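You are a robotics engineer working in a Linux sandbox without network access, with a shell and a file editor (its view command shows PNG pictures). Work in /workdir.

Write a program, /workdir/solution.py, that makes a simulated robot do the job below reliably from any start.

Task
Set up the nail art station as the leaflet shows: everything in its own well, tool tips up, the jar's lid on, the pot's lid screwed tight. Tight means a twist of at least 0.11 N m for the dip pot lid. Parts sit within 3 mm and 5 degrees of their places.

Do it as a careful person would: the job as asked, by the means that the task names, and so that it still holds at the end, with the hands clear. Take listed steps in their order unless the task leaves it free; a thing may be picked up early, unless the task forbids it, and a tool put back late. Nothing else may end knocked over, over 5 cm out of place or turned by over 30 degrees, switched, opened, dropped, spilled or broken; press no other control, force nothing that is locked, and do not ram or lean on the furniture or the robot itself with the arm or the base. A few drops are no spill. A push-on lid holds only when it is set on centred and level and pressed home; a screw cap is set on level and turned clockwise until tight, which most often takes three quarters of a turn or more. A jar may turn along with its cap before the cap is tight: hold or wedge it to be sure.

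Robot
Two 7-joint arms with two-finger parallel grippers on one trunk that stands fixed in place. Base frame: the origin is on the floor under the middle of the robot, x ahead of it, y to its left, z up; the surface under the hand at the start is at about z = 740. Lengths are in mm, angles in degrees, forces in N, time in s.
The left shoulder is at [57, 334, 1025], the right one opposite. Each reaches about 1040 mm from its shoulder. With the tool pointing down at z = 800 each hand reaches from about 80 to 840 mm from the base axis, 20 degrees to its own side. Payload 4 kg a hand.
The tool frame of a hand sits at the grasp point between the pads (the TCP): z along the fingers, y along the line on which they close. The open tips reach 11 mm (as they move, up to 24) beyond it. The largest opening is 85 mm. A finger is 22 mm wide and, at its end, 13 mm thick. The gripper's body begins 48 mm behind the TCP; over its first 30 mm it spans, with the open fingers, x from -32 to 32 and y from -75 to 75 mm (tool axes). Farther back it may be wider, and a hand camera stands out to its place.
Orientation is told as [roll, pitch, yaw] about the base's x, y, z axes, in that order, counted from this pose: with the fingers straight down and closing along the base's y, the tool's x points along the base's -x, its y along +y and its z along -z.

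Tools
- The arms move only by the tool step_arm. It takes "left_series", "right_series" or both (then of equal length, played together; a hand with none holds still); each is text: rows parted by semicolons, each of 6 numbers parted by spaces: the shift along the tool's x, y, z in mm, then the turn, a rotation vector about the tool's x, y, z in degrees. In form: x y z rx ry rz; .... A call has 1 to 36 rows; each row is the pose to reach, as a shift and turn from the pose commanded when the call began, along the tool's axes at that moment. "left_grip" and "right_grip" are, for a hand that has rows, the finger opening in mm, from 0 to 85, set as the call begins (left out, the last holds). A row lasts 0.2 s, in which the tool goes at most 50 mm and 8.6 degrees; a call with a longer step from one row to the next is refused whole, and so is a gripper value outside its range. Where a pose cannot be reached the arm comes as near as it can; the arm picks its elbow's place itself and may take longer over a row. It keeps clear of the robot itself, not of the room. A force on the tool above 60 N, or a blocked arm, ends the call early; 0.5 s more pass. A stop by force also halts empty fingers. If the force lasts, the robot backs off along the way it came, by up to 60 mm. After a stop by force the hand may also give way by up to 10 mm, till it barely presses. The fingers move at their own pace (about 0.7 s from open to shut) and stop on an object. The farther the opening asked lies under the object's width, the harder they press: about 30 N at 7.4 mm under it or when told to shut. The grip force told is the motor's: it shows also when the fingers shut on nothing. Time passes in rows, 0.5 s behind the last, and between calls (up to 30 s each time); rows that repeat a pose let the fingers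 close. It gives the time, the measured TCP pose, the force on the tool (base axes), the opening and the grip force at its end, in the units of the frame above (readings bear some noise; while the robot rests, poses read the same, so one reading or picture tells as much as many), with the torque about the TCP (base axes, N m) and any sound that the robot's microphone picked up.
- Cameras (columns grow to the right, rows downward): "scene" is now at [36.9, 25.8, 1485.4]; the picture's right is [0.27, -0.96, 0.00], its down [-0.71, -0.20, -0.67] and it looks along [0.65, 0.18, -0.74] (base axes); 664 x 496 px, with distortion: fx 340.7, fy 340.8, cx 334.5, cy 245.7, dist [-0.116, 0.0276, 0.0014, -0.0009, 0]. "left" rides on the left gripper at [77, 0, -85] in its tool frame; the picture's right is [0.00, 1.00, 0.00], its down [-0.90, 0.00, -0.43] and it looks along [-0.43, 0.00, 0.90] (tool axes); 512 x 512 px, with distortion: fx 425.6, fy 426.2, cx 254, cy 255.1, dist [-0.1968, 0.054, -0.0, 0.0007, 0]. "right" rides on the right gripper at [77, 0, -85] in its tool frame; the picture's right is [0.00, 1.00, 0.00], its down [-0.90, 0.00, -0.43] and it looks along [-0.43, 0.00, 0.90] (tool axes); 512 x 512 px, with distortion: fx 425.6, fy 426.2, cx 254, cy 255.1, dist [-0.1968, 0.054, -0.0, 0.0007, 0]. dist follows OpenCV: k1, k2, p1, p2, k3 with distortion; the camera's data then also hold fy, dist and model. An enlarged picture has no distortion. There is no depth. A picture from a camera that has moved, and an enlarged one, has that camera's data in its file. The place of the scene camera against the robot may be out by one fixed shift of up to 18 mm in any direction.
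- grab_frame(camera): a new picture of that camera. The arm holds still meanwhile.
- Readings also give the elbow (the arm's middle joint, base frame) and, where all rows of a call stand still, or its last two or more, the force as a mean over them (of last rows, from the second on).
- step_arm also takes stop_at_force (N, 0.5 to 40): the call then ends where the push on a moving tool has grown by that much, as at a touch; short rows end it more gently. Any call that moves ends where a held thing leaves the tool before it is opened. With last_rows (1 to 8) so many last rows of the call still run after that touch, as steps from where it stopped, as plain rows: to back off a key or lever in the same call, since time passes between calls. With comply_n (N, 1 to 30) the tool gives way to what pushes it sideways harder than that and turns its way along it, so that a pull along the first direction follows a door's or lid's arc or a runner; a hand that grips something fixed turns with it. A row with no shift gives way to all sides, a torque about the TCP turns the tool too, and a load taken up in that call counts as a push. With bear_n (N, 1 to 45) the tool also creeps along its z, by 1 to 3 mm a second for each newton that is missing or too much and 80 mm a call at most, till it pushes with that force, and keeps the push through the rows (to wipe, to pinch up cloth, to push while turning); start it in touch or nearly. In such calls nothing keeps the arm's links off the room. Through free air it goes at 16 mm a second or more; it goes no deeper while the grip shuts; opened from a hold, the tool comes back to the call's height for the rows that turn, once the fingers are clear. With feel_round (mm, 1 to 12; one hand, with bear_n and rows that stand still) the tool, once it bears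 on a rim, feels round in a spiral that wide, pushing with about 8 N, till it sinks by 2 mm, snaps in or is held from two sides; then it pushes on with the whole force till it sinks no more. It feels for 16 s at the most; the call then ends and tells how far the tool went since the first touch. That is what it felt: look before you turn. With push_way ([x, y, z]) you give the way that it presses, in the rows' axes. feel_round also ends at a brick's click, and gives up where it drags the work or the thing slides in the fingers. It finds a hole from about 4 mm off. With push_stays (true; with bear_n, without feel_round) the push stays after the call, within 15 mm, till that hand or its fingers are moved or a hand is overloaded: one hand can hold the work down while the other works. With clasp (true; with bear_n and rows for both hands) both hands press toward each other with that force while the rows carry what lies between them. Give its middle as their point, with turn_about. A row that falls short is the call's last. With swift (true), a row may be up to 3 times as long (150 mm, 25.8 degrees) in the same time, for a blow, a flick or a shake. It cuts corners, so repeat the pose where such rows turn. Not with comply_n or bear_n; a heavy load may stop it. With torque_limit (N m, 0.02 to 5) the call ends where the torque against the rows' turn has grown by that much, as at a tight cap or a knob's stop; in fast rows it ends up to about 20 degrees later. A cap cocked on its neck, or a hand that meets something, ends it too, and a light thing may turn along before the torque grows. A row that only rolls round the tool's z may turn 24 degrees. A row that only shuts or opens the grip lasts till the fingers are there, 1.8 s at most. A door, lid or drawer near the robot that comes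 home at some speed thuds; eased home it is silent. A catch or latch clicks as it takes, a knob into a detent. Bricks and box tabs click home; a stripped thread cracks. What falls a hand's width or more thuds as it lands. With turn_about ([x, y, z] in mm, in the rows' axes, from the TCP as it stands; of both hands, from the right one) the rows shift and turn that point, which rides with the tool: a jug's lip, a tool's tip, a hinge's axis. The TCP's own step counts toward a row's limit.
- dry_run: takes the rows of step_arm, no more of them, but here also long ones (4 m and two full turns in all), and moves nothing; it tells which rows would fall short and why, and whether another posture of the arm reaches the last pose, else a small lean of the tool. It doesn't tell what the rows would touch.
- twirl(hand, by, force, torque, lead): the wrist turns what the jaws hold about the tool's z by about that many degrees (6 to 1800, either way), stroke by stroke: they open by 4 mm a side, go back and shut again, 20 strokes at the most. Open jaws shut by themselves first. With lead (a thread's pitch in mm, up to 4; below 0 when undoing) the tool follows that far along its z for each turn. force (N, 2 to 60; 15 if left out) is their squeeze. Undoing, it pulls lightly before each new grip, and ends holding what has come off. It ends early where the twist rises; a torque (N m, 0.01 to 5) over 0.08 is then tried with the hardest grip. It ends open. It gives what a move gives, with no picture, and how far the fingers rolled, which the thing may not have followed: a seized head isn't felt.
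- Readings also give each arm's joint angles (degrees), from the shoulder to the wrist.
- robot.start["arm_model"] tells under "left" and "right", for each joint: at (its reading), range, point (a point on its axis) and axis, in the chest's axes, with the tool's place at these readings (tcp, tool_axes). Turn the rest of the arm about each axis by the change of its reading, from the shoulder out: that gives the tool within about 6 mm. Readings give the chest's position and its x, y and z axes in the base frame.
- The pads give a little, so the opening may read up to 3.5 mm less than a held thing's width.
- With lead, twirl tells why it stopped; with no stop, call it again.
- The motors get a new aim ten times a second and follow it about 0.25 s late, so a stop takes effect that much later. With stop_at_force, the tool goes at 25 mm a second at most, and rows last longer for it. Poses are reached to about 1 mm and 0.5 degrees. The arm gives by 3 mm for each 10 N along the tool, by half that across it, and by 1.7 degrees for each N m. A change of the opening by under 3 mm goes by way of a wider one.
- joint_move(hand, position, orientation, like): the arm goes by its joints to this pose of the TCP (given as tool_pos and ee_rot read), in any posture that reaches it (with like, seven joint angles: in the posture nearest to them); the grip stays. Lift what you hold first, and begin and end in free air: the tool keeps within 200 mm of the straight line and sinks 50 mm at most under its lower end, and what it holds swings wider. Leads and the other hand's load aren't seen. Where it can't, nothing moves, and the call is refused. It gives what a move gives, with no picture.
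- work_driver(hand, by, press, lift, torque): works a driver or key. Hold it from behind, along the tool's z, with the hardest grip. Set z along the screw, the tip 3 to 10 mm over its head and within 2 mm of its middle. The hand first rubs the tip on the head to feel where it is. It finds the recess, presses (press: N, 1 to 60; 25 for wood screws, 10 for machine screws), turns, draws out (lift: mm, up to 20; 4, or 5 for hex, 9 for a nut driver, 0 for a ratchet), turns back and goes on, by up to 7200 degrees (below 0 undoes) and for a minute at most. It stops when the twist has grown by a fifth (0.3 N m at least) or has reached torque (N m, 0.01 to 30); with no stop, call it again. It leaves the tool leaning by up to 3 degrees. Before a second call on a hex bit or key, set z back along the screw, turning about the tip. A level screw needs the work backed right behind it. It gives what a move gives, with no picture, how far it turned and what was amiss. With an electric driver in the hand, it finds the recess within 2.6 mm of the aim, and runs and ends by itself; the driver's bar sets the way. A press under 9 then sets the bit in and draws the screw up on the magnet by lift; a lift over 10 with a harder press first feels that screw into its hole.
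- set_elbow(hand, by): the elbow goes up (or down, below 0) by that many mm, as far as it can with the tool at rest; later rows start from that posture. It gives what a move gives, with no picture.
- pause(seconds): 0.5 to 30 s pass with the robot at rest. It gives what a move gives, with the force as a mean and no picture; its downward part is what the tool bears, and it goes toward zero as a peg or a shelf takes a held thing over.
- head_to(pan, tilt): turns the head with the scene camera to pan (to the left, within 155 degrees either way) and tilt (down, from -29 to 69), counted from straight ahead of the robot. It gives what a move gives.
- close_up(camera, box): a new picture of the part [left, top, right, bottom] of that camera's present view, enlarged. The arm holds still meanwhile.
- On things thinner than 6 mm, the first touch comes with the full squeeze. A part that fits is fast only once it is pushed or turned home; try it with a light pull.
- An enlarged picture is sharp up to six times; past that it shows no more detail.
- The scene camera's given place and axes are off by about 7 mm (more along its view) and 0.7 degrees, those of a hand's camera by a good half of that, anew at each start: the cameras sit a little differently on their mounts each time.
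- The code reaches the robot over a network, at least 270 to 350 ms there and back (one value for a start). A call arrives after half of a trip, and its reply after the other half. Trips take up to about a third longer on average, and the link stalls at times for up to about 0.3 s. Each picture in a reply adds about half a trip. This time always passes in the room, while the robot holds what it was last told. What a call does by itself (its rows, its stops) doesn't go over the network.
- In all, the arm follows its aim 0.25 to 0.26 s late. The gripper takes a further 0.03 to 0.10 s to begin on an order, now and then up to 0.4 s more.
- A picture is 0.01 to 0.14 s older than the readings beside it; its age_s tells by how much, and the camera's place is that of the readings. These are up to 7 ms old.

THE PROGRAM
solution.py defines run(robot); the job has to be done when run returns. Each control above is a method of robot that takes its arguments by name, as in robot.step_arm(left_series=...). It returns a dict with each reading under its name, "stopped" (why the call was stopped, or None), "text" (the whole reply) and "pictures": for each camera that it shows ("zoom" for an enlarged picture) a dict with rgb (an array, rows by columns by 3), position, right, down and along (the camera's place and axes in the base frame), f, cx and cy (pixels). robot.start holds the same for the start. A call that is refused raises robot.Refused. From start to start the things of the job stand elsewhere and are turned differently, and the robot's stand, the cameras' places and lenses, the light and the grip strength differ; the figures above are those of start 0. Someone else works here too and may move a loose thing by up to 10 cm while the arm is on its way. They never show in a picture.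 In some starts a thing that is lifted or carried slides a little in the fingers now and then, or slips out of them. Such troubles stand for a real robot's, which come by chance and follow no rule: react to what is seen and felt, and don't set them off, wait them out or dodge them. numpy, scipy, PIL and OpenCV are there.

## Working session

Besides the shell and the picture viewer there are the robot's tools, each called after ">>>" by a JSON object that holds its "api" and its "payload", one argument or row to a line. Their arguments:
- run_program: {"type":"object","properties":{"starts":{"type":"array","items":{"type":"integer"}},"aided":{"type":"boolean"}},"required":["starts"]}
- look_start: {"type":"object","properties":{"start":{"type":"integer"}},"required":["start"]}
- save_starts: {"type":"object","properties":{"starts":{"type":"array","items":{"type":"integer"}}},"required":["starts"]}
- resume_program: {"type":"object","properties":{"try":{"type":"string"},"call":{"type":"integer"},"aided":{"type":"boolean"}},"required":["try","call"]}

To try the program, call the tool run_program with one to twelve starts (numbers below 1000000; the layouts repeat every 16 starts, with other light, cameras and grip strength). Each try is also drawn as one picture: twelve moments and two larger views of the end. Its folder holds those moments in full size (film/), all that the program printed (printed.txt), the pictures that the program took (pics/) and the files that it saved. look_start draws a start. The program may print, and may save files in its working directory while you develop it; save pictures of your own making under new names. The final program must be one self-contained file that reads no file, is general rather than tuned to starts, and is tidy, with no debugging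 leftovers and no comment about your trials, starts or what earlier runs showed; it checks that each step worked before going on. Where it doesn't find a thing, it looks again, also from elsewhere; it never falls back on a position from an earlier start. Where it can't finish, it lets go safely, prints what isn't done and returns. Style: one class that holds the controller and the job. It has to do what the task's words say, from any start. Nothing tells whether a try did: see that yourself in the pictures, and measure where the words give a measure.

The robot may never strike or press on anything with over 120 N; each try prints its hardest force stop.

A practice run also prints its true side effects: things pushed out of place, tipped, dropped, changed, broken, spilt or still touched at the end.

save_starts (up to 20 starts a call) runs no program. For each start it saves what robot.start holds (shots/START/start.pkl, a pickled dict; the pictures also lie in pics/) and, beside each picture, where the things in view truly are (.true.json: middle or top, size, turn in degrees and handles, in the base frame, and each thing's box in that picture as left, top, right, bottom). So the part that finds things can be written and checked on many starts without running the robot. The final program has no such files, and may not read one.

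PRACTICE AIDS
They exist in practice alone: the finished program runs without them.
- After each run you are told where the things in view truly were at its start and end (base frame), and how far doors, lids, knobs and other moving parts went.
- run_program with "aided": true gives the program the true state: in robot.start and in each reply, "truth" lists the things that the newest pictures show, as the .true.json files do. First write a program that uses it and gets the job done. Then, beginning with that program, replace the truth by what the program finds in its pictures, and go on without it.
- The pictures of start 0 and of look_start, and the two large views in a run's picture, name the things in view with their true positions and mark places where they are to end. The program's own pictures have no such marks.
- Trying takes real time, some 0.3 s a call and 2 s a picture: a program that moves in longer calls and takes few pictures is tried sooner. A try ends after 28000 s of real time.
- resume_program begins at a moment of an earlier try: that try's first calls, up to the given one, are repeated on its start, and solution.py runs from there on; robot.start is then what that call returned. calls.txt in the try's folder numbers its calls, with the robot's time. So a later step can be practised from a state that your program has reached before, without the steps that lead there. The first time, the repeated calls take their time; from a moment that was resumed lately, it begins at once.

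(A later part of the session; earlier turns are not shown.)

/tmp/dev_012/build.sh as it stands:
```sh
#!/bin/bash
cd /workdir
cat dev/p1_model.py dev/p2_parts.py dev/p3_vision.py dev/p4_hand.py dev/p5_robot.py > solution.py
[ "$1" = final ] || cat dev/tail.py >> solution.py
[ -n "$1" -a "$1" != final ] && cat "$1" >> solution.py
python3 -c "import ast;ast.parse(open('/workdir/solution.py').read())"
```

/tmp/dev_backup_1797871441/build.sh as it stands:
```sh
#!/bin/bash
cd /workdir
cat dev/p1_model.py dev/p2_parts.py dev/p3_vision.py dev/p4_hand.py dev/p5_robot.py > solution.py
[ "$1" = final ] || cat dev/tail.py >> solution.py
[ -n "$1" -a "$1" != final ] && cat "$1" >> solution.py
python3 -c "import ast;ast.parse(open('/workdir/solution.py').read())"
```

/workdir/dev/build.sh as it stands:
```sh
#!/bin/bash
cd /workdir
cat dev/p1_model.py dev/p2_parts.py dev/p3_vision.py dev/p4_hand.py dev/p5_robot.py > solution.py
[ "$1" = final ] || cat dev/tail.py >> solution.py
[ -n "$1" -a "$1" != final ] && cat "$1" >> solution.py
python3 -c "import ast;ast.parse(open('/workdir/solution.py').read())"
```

```bash
cd /workdir/dev; sed -n 563,1022p p5_robot.py
```

```text
        cost = strain(shoulder, pose) + 0.3 * strain(shoulder, shift(z=85) @ pose)
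        if cost == np.inf:
            return cost
        room = gap(hand_bodies(width), pose, points)
        return cost + 3 * max(14 - room, 0) if room > clear else np.inf

    def drawn_back(self, pose, grasp, width):
        """A grasp on a part at this pose, drawn back to keep the fingertips off what is under it, and by how much."""
        tips = apply(pose @ grasp, np.vstack([pad.corners for pad in hand_bodies(width)[:2]]))
        room = min(tips[:, 2].min() - self.desk, gap(ORGANISER.solids, self.organiser, tips))
        back = max(1.5 - room, 0) / abs((pose @ grasp)[2, 2])
        return grasp @ shift(z=-back), back

    def settings(self, hand, name, grasp, target, points, known=None):
        """The cheapest way to set a part down with this grasp: its cost, and the part's turn."""
        known = {} if known is None else known
        options = []
        for by in range(0, 360, self.models[name].period or 15):
            pose = target @ turn(z=by) @ grasp
            key = (hand, *np.round(pose[:3].ravel(), 2))
            if key not in known:
                known[key] = self.cost_of(hand, pose, self.models[name].width + 10, points, clear=1.0)
            options.append((known[key], by))
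        return min(options)

    def pickings(self, name, pose, anyhow=False):
        """The ways to pick a part up at this pose, the cheapest first; with anyhow, those that only free it."""
        model, points, ways = self.models[name], self.obstacles(name), []
        if anyhow:
            grips = list(product(range(-135, 136, 15), model.holds))
        else:
            grips = [(lean, model.holds[0] if abs(lean) > STEEP else None) for lean in range(-165, 166, 15)
                     if abs(lean) > STEEP or name not in TOOLS or tilt_of(pose) < 80]
        for yaw, (lean, hold) in product(range(0, 360, 90 if model.square else 15), grips):
            ideal, width = grasp_on(name, yaw, lean, hold), hold[1] if hold else model.width
            slant, roll = 180 - tilt_of(pose @ ideal), abs((pose @ ideal)[2, 1])
            if slant > 52 or roll > (0.72 if model.square or anyhow else 0.14) or (hold and abs(lean) < 45):
                continue
            grasp, back = self.drawn_back(pose, ideal, width)
            goal = pose @ grasp
            for hand in SIDES:
                if back > 6.5 or strain(self.shoulders[hand], lookout(goal)) == np.inf:
                    continue
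                cost, more = min((self.cost_of(hand, goal, width + more, points, more / 7) + extra, more)
                                 for more, extra in ((20, 0), (8, 30), (5, 60)))
                change = vector_of(inv(self.tool(hand)) @ goal)
                cost += slant * (2 if hold else 1) + back + norm(change[3:]) / 40 + norm(change[:3]) / 150
                cost += 40 * sum(norm(vector_of(inv(snag) @ goal)) < 12 for snag in self.snags)
                passed = bool(hold) and not anyhow
                if passed:
                    cost += strain(self.shoulders[hand], self.meeting(hand, inv(grasp)))
                if cost < np.inf:
                    ways.append(SimpleNamespace(hand=hand, lean=lean, ideal=ideal, grasp=grasp, back=back, cost=cost,
                                                width=width, opening=width + more, passed=passed, direct=False))
        return sorted(ways, key=lambda way: way.cost)

    def plan(self, name, pose, slack=45.0):
        """The best way to take a part from this pose to its place without setting it down, or None.

        Picking it up that way may cost more than the easiest way by slack.
        """
        if name not in TOOLS and tilt_of(pose) > 3 or name in LIDS and LIDS[name][0] not in self.places:
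            return None
        target, points, known, best = self.target(name), self.obstacles(name), {}, None
        ways = self.pickings(name, pose)
        for way in [way for way in ways if way.cost < ways[0].cost + slack]:
            if best and way.cost > best.cost:
                break
            if way.passed:
                way.cost += self.settings(OTHER[way.hand], name, grasp_on(name, 0), target, points, known)[0]
            elif name in LIDS and (way.lean or way.back):
                continue
            else:
                way.cost += self.settings(way.hand, name, way.grasp, target, points, known)[0]
            if way.cost < (best.cost if best else np.inf):
                best, way.direct = way, True
        return best

    def choose(self, name):
        """How to pick a part up: for its place if that can be done, and else to set it down somewhere better."""
        pose = self.places[name]
        slack = np.inf if name in self.relayed else 45.0
        way = self.plan(name, pose, slack)
        ways = [way] if way else self.pickings(name, pose) or self.pickings(name, pose, anyhow=True)
        if not ways:
            self.lose(name, pose)
            self.mirages.append((name, pose))
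            raise Setback("no hand can get hold of it")
        return ways[0]

    def free_spots(self, name, upright):
        """Spots with room for a part, well apart, and the roomiest near the middle first.

        An upright part may also stand on the flat stretch of the organiser round the tools' holes.
        """
        model, levels, points, rated = self.models[name], [self.shelf], self.obstacles(), []
        needed = max(model.radius + 18, 0 if upright else model.height / 2 + 12)
        if upright:
            levels.append(apply(self.organiser, [(60, 40, TOP), (100, 40, TOP)]))
        for spots in levels:
            above = points[points[:, 2] > spots[:, 2].max(initial=0) + 2]
            room = cKDTree(above[:, :2]).query(spots[:, :2])[0] - needed
            rated += [(4 * min(spare, 30) - norm(spot[:2] - [440, 0]), spot)
                      for spot, spare in zip(spots, room) if spare > 0]
        chosen = []
        for _, spot in sorted(rated, key=lambda pair: -pair[0]):
            if len(chosen) < 40 and all(norm(spot - other) > 25 for other in chosen):
                chosen.append(spot)
        return chosen

    def restings(self, hand):
        """Poses on the desk in which a hand can leave what it holds: upright if it may, and a tool on its side."""
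        name, inside, width = self.held[hand]
        model, points = self.models[name], self.obstacles()
        tilts = {lean: tilt_of(hand_pose([0, 0, 0], 0, lean) @ inside) for lean in range(-70, STEEP + 6)}
        for wanted in (90,) if name in TOOLS else (0, 90, 180) if model.height > 40 else (0, 180):
            lean = min(tilts, key=lambda lean: abs(tilts[lean] - wanted))
            if abs(tilts[lean] - wanted) > (25 if name in TOOLS else 6):
                continue
            for spot in self.free_spots(name, wanted == 0):
                options = []
                for yaw in range(0, 360, 30):
                    pose = hand_pose([0, 0, 0], yaw, lean) @ inside
                    pose = levelled(pose) if abs(tilts[lean] - wanted) < 6 else pose
                    x, y, _ = apply(pose, [0, 0, model.height / 2])
                    pose = shift(*(spot - [x, y, apply(pose, model.corners)[:, 2].min()])) @ pose
                    options.append((self.cost_of(hand, pose @ inv(inside), width + 20, points, clear=1.0), pose))
                options.sort(key=lambda option: option[0])
                yield from (pose for cost, pose in options[:3 if model.square or wanted else 1] if cost < 70)

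    # ------------------------------------------------------------------------------ handling

    def pick(self, name):
        """Finds a part, grips it, and tells how."""
        if name not in self.places:
            self.seek(name)
        model, way = self.models[name], self.choose(name)
        self.snags.append(self.places[name] @ way.grasp)
        self.reach_out(way.hand, lookout(self.snags[-1]), way.opening)
        view = self.look(way.hand)
        self.sight(view, name)
        self.sight_neighbours(view, name)
        self.read_turn(view, name)
        self.snags.pop()
        way = self.choose(name)
        hand, goal = way.hand, self.places[name] @ way.grasp
        self.snags.append(goal)
        clear = shift(z=apply(inv(way.grasp), model.corners)[:, 2].min() - fingertip(way.width) - 14)
        self.reach_out(hand, lookout(goal), way.opening)
        self.settle(hand, goal @ clear, within=2.0)
        if self.sight(self.look(hand), name) > 5:
            raise Setback("it was moved")
        goal = self.places[name] @ self.drawn_back(self.places[name], way.ideal, way.width)[0]
        self.settle(hand, goal @ clear, within=1.5)
        pose = self.places[name]
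        self.lose(name, pose)       # if the grip fails, it has to be looked for anew
        if self.feel(hand, goal, force=5, pace=5) and norm((self.tool(hand) - goal)[:3, 3]) > 2.5:
            raise Setback("the fingers met something on their way")
        fit = refine_level([self.look(hand)], model, pose, self.blockers(name), reach=2.5)
        if fit.support < 0.35:
            raise Setback("it is not between the fingers")
        self.close(hand, name, fit.pose, way.width)
        self.snags.pop()
        return way

    def close(self, hand, name, pose, width):
        """Shuts the fingers on a part at this pose; they centre it between them."""
        self.grip(hand, 0)
        if not -4.5 < self.width(hand) - width < 3:
            raise Setback("the fingers did not close on it properly")
        inside = inv(self.tool(hand)) @ pose
        gripped = apply(inside, [0, 0, apply(inv(inside), [0, 0, fingertip(width) - 8])[2]])
        aligned = turn(*np.degrees(np.cross(inside[:3, 2], inside[:3, 2] * [1, 0, 1])))
        inside = shift(*gripped * [1, 0, 1]) @ aligned @ shift(*-gripped) @ inside
        self.held[hand], self.rested = (name, inside, self.width(hand)), self.tool(hand)
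        self.places.pop(name, None)

    def release(self, hand):
        """Opens the fingers as far as there is room, and draws them back."""
        self.places[self.held[hand][0]] = self.load(hand)
        name, _, width = self.held.pop(hand)
        points = self.obstacles(name)
        more = next((by for by in (24, 17) if gap(hand_bodies(width + by), self.tool(hand), points) > 4), 10)
        self.grip(hand, width + more)
        self.withdraw(hand)

    def withdraw(self, hand):
        self.move(hand, lookout(self.tool(hand)), pace=25)

    def set_down(self, hand, pose):
        """Sets a held part down on the desk."""
        self.reach_out(hand, shift(z=25) @ pose @ inv(self.held[hand][1]))
        self.sight_load(hand, self.look(hand))
        goal = pose @ inv(self.held[hand][1])
        self.settle(hand, shift(z=20) @ goal, within=3.0)
        touched = (self.feel(hand, shift(z=5) @ goal, force=3, pace=5)
                   or self.feel(hand, shift(z=-12) @ goal, force=2.5, pace=1))
        if not touched and self.held[hand][0] not in TOOLS:     # a tool swings in the fingers before it bears
            self.shelf = self.shelf[norm(self.shelf - pose[:3, 3], axis=1) > 80]
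            raise Setback("there is nothing under it")
        self.release(hand)

    def put_aside(self, hand):
        """Sets a held part down on a free spot, from which it can go on to its place if there is one."""
        name, poses = self.held[hand][0], list(islice(self.restings(hand), 90))
        if not poses:
            raise Setback("there is no room to set it down")
        pose = next((pose for pose in poses if self.plan(name, pose)), poses[0])
        self.set_down(hand, pose)
        self.relayed.add(name)
        self.places[name] = pose
        if abs(wrap(tilt_of(pose), 90)) > 6:
            self.lose(name, pose)

    def let_go(self, hand):
        """Lowers a held part onto whatever is under it and leaves it there."""
        name = self.held[hand][0]
        drop = apply(self.load(hand), self.models[name].corners)[:, 2].min() - self.desk + 10
        touched = self.feel(hand, shift(z=-drop) @ self.tool(hand), force=3, pace=4)
        if not touched and not (norm(self.ground - self.load(hand)[:3, 3], axis=1) < 40).any():
            raise Setback("there is nothing under it")
        self.release(hand)
        self.lose(name, self.places[name])

    def meeting(self, giver, inside, most=90):
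        """The pose in which a hand holds a part out to the other; both lean alike, this one by so much at most."""
        side, way, lean = SIDES[giver], np.sign(inside[0, 2]), (180 - tilt_of(inside)) / 2
        return hand_pose([450, 70 * side, self.desk + 225], 90 * side * way, -min(lean, most) * way)

    def hand_over(self, giver):
        """Passes a part that is held round its waist to the other hand, which takes it by its upper end.

        The two hands close at right angles, so that between them they centre it both ways.
        """
        name, inside, _ = self.held[giver]
        taker, model = OTHER[giver], self.models[name]
        self.reach_out(giver, self.meeting(giver, inside, most=46))
        self.settle(giver, self.meeting(giver, inside), within=3.0)
        self.sight_load(giver, self.look(giver))
        pose = self.load(giver)
        across = bearing(np.cross(self.tool(giver)[:3, 1], pose[:3, 2]) @ pose[:3, :3])
        goal = min((pose @ grasp_on(name, across + yaw) for yaw in (90, -90)),
                   key=lambda goal: strain(self.shoulders[taker], goal))
        self.travel(taker, goal @ shift(z=model.tips - model.height - 50), grip=min(model.width + 26, 72))
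        self.settle(taker, goal @ shift(z=model.tips - model.height - 10), within=1.5)
        if self.feel(taker, goal, force=5, pace=5):
            raise Setback("the hands met")
        self.settle(taker, goal, within=0.9)
        self.close(taker, name, self.load(giver), model.width)
        del self.held[giver]
        self.grip(giver, girth(model) + 24)
        self.move(giver, self.tool(giver) @ shift(z=-80), pace=25)
        self.park(giver)
        return taker

    def follow(self, organiser):
        """Takes note of the organiser's new pose; what stands in it has gone along."""
        for name in self.seated & set(self.places):
            self.places[name] = organiser @ inv(self.organiser) @ self.places[name]
        self.organiser = organiser

    def line_up(self, hand, rim):
        """Holds a part over its place and looks at both; gives the part's pose in that place."""
        name = self.held[hand][0]
        for _ in range(3):
            cost, by = self.settings(hand, name, inv(self.held[hand][1]), self.target(name), self.obstacles())
            if cost == np.inf:
                raise Setback("it cannot be set in its place as it is held")
            over = shift(z=rim + (65 if name in LIDS else 45)) @ self.target(name) @ turn(z=by)
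            self.reach_out(hand, over @ inv(self.held[hand][1]))
            view = self.look(hand)
            if self.sight_load(hand, view) > 5:
                raise Setback("it has swung in the fingers")
            try:
                self.follow(self.sight_organiser(view))
            except Setback:
                self.resurvey()
                continue
            if norm((self.target(name) - self.load(hand))[:2, 3]) < 12:
                if name in LIDS:
                    self.sight_vessel(view, LIDS[name][0])
                return self.target(name) @ turn(z=by)
        raise Setback("it could not be lined up with its place")

    def sight_vessel(self, view, name):
        """Finds just where the jar or the pot stands under its lid."""
        fit = polish([view], self.models[name], self.places[name], self.blockers(name), 2.5, rise=0.5)
        if fit.support < 0.4:
            self.lose(name, self.places[name])
            raise Setback(f"the {name} was not seen")
        self.places[name] = fit.pose

    def lower(self, hand, place, rim, seat):
        """Lowers a held part gently until it touches; tells how far over its place it is then."""
        goal = place @ inv(self.held[hand][1])
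        if self.load(hand)[2, 3] - place[2, 3] > rim + 12:
            self.settle(hand, shift(z=rim + 30) @ goal, within=4.0)
            if self.feel(hand, shift(z=rim + 3) @ goal, force=4, pace=5):
                return self.load(hand)[2, 3] - place[2, 3]
        self.settle(hand, shift(z=rim + 3) @ goal, within=0.7)
        heights = [rim + 2]
        while heights[-1] > seat - 4:
            heights.append(heights[-1] - (3.5 if seat + 5 < heights[-1] < rim - 3 else 0.8))
        start = shift(z=goal[2, 3] - self.tool(hand)[2, 3]) @ self.tool(hand)
        self.play(hand, [shift(z=height) @ start for height in heights], stop_at_force=2.5)
        return self.load(hand)[2, 3] - place[2, 3]

    def insert(self, hand, rim, seat=0.0, place=None):
        """Finds a held part's way in: over its place, it rests at seat when it is in, and at rim if not.

        The place is sighted anew for each round of tries, unless it is given.
        """
        for reach, count in ((0, 2), (1.2, 4), (2.2, 7), (1.2, 4)):
            aim = self.line_up(hand, rim) if place is None else place
            for index in range(count + 1):
                nudge = apply(turn(z=360 * index / count), [reach * (index > 0), 0, 0])
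                height = self.lower(hand, shift(*nudge) @ aim, rim, seat)
                self.rested = self.tool(hand)
                if height < (rim + seat) / 2:
                    return height
                if height > rim + 2:
                    name, _, width = self.held[hand]        # it touched early, so it has slid in the fingers
                    slid = inv(self.tool(hand)) @ shift(z=rim - height) @ self.load(hand)
                    self.held[hand] = name, slid, width
        raise Setback("it did not go in")

    def press(self, hand, force):
        """Pushes a held part down until it bears with this force."""
        self.feel(hand, shift(z=-20) @ self.tool(hand), force=force, pace=1.2)

    def put_pot_back(self, hand):
        """Lowers the pot into its well again if it has come up on the lid in a hand; tells whether it had."""
        lid, stood, target = self.held[hand], self.last_seen["pot"], self.target("pot")
        hanging = levelled(self.tool(hand) @ inv(self.rested) @ stood)
        fit = polish([self.look(hand)], self.models["pot"], hanging, self.blockers("pot"), reach=3, rise=1)
        if fit.support < 0.5:
            return False
        self.held[hand] = "pot", inv(self.tool(hand)) @ fit.pose, lid[2]
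        yaw = bearing((inv(target) @ stood)[:, 0]) - self.askew("pot", stood)
        self.insert(hand, WELLS["pot"][3], place=target @ turn(z=yaw))
        self.places["pot"] = self.load(hand)
        self.seated.add("pot")
        self.held[hand] = lid
        return True

    def screw(self, hand):
        """Sets the pot's lid on its thread and turns it until the twist is well over what counts as tight."""
        try:
            self.insert(hand, rim=8.4, seat=5.3)
        except Setback:
            if "pot" in self.places or not self.put_pot_back(hand):
                raise
        self.play(hand, [self.tool(hand)] * 5, bear_n=6)
        self.places["pot lid"] = self.load(hand)
        del self.held[hand]
        stopped = self.call("twirl", hand=hand, by=1000, force=30, torque=TIGHT, lead=PITCH)
        rolled = self.readings["fingers rolled"]
        tight = "torque asked for" in (stopped or "") and rolled > 250
        if tight:
            self.models["pot"] = CLOSED_POT
            self.seated.add("pot lid")
            del self.places["pot lid"]
        else:
            self.call("twirl", hand=hand, by=-min(rolled + 90, 720), force=40, lead=-PITCH)
        self.grip(hand, self.models["pot lid"].width + 22)
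        self.withdraw(hand)
        if not tight:
            raise Setback("it did not screw down tight")

    # ------------------------------------------------------------------------------- the job

    def in_place(self, views, name):
        """Whether the pictures show a part in its place, however it is turned."""
        model, target = self.models[name], self.target(name)
        yaw, blockers = bearing((inv(target) @ self.places[name])[:, 0]), self.blockers(name)
        if name in TOOLS:
            fit = refine_leaning(views, model, target @ turn(z=yaw), blockers)
        else:
            fit = surest(refine_level(views, model, target @ turn(z=yaw + by), blockers, reach=3, rise=0.5)
                         for by in ((0, -6, 6) if model.square else (0,)))
        if fit.support > 0.4 and norm(apply(inv(target) @ fit.pose, [0, 0, 25])[:2]) < 3:
            self.places[name] = fit.pose
            return True
        return False

    def askew(self, name, pose):
        """By how much a part at this pose is turned from how the leaflet shows it."""
        period = self.models[name].period
        return wrap(bearing((inv(self.target(name)) @ pose)[:, 0]), period) if period else 0.0

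    def check(self, hand, name):
        """Looks whether a part sits in its place."""
        view = self.look(hand)
        self.follow(self.sight_organiser(view))
        if not self.in_place([view], name):
            self.seated.discard(name)
            raise Setback(f"the {name} does not sit in its place")
        self.seated.add(name)
        self.read_turn(view, name)
        if name == "flat brush":
            pose = self.places[name]
            tip = self.look_closely(hand, view, apply(pose, BRISTLES.solids[0].middle))
            self.places[name] = pose @ turn(z=bristles_turn(tip, pose))

    def inspect(self):
        """Looks the whole station over from several sides, and takes note of what does not sit in its place."""
        middle = apply(self.organiser, [0, 0, TOP])
        hand, views = "left" if middle[1] > 0 else "right", []
        for view in self.views_round(hand, middle, ((-100, 310, 130), (0, 320, 110), (100, 310, 130), (180, 330, 60))):
            try:
                view.pose = self.organiser @ inv(self.sight_organiser(view)) @ view.pose
            except Setback:
                self.resurvey()
                raise
            views.append(view)
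        if not views:
            raise Setback("the station cannot be looked over")
        for name in PARTS:
            shown = name in self.seated and name in self.places and not (name == "jar" and "jar lid" in self.seated)
            if shown and not self.in_place(views, name) and not any(self.in_place([view], name) for view in views):
                self.lose(name, self.places[name])

    def true_up(self, name):
        """Sets a part upright in its well, and turns it so that it faces as in the leaflet."""
        hand = self.pick(name).hand
        upright = levelled(self.load(hand) @ PIVOT) @ inv(PIVOT)
        self.move(hand, upright @ turn(z=-self.askew(name, upright)) @ inv(self.held[hand][1]))
        self.release(hand)
        self.check(hand, name)

    def put_away(self, name):
        """Takes a part from where it is to its place."""
        way = self.pick(name)
        hand = way.hand
        if way.passed and (way.direct or name not in TOOLS):
            hand = self.hand_over(hand)
        if not way.direct:
            self.put_aside(hand)
            return
        if name == "pot lid":
            self.screw(hand)
            self.check(hand, "pot")
            return
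        height = self.insert(hand, 7 if name in LIDS else WELLS[name][3])
        if name == "jar lid" or height > 2:
            self.press(hand, 20 if name == "jar lid" else 9)
        self.release(hand)
        self.check(hand, name)

    def recover(self):
        """Frees the hands after a setback: what they hold is set down, and they go up."""
        for hand in list(self.held):
            if self.slipped(hand):
                self.lose(self.held[hand][0], self.load(hand))
                del self.held[hand]
        together = norm((self.tool("left") - self.tool("right"))[:3, 3]) < 150
        for hand in SIDES:
            if hand not in self.held and (together or self.tool(hand)[2, 3] < self.desk + 120):
                self.grip(hand, self.width(hand) + 12)
                self.withdraw(hand)
```

```bash
cd /workdir/dev; ./build.sh final; python3 lint.py; cp ../solution.py final_048.py
```

```text
unused def __init__
no doc: ['evidence', '__init__', 'clear_height']
long: [] 1979
```

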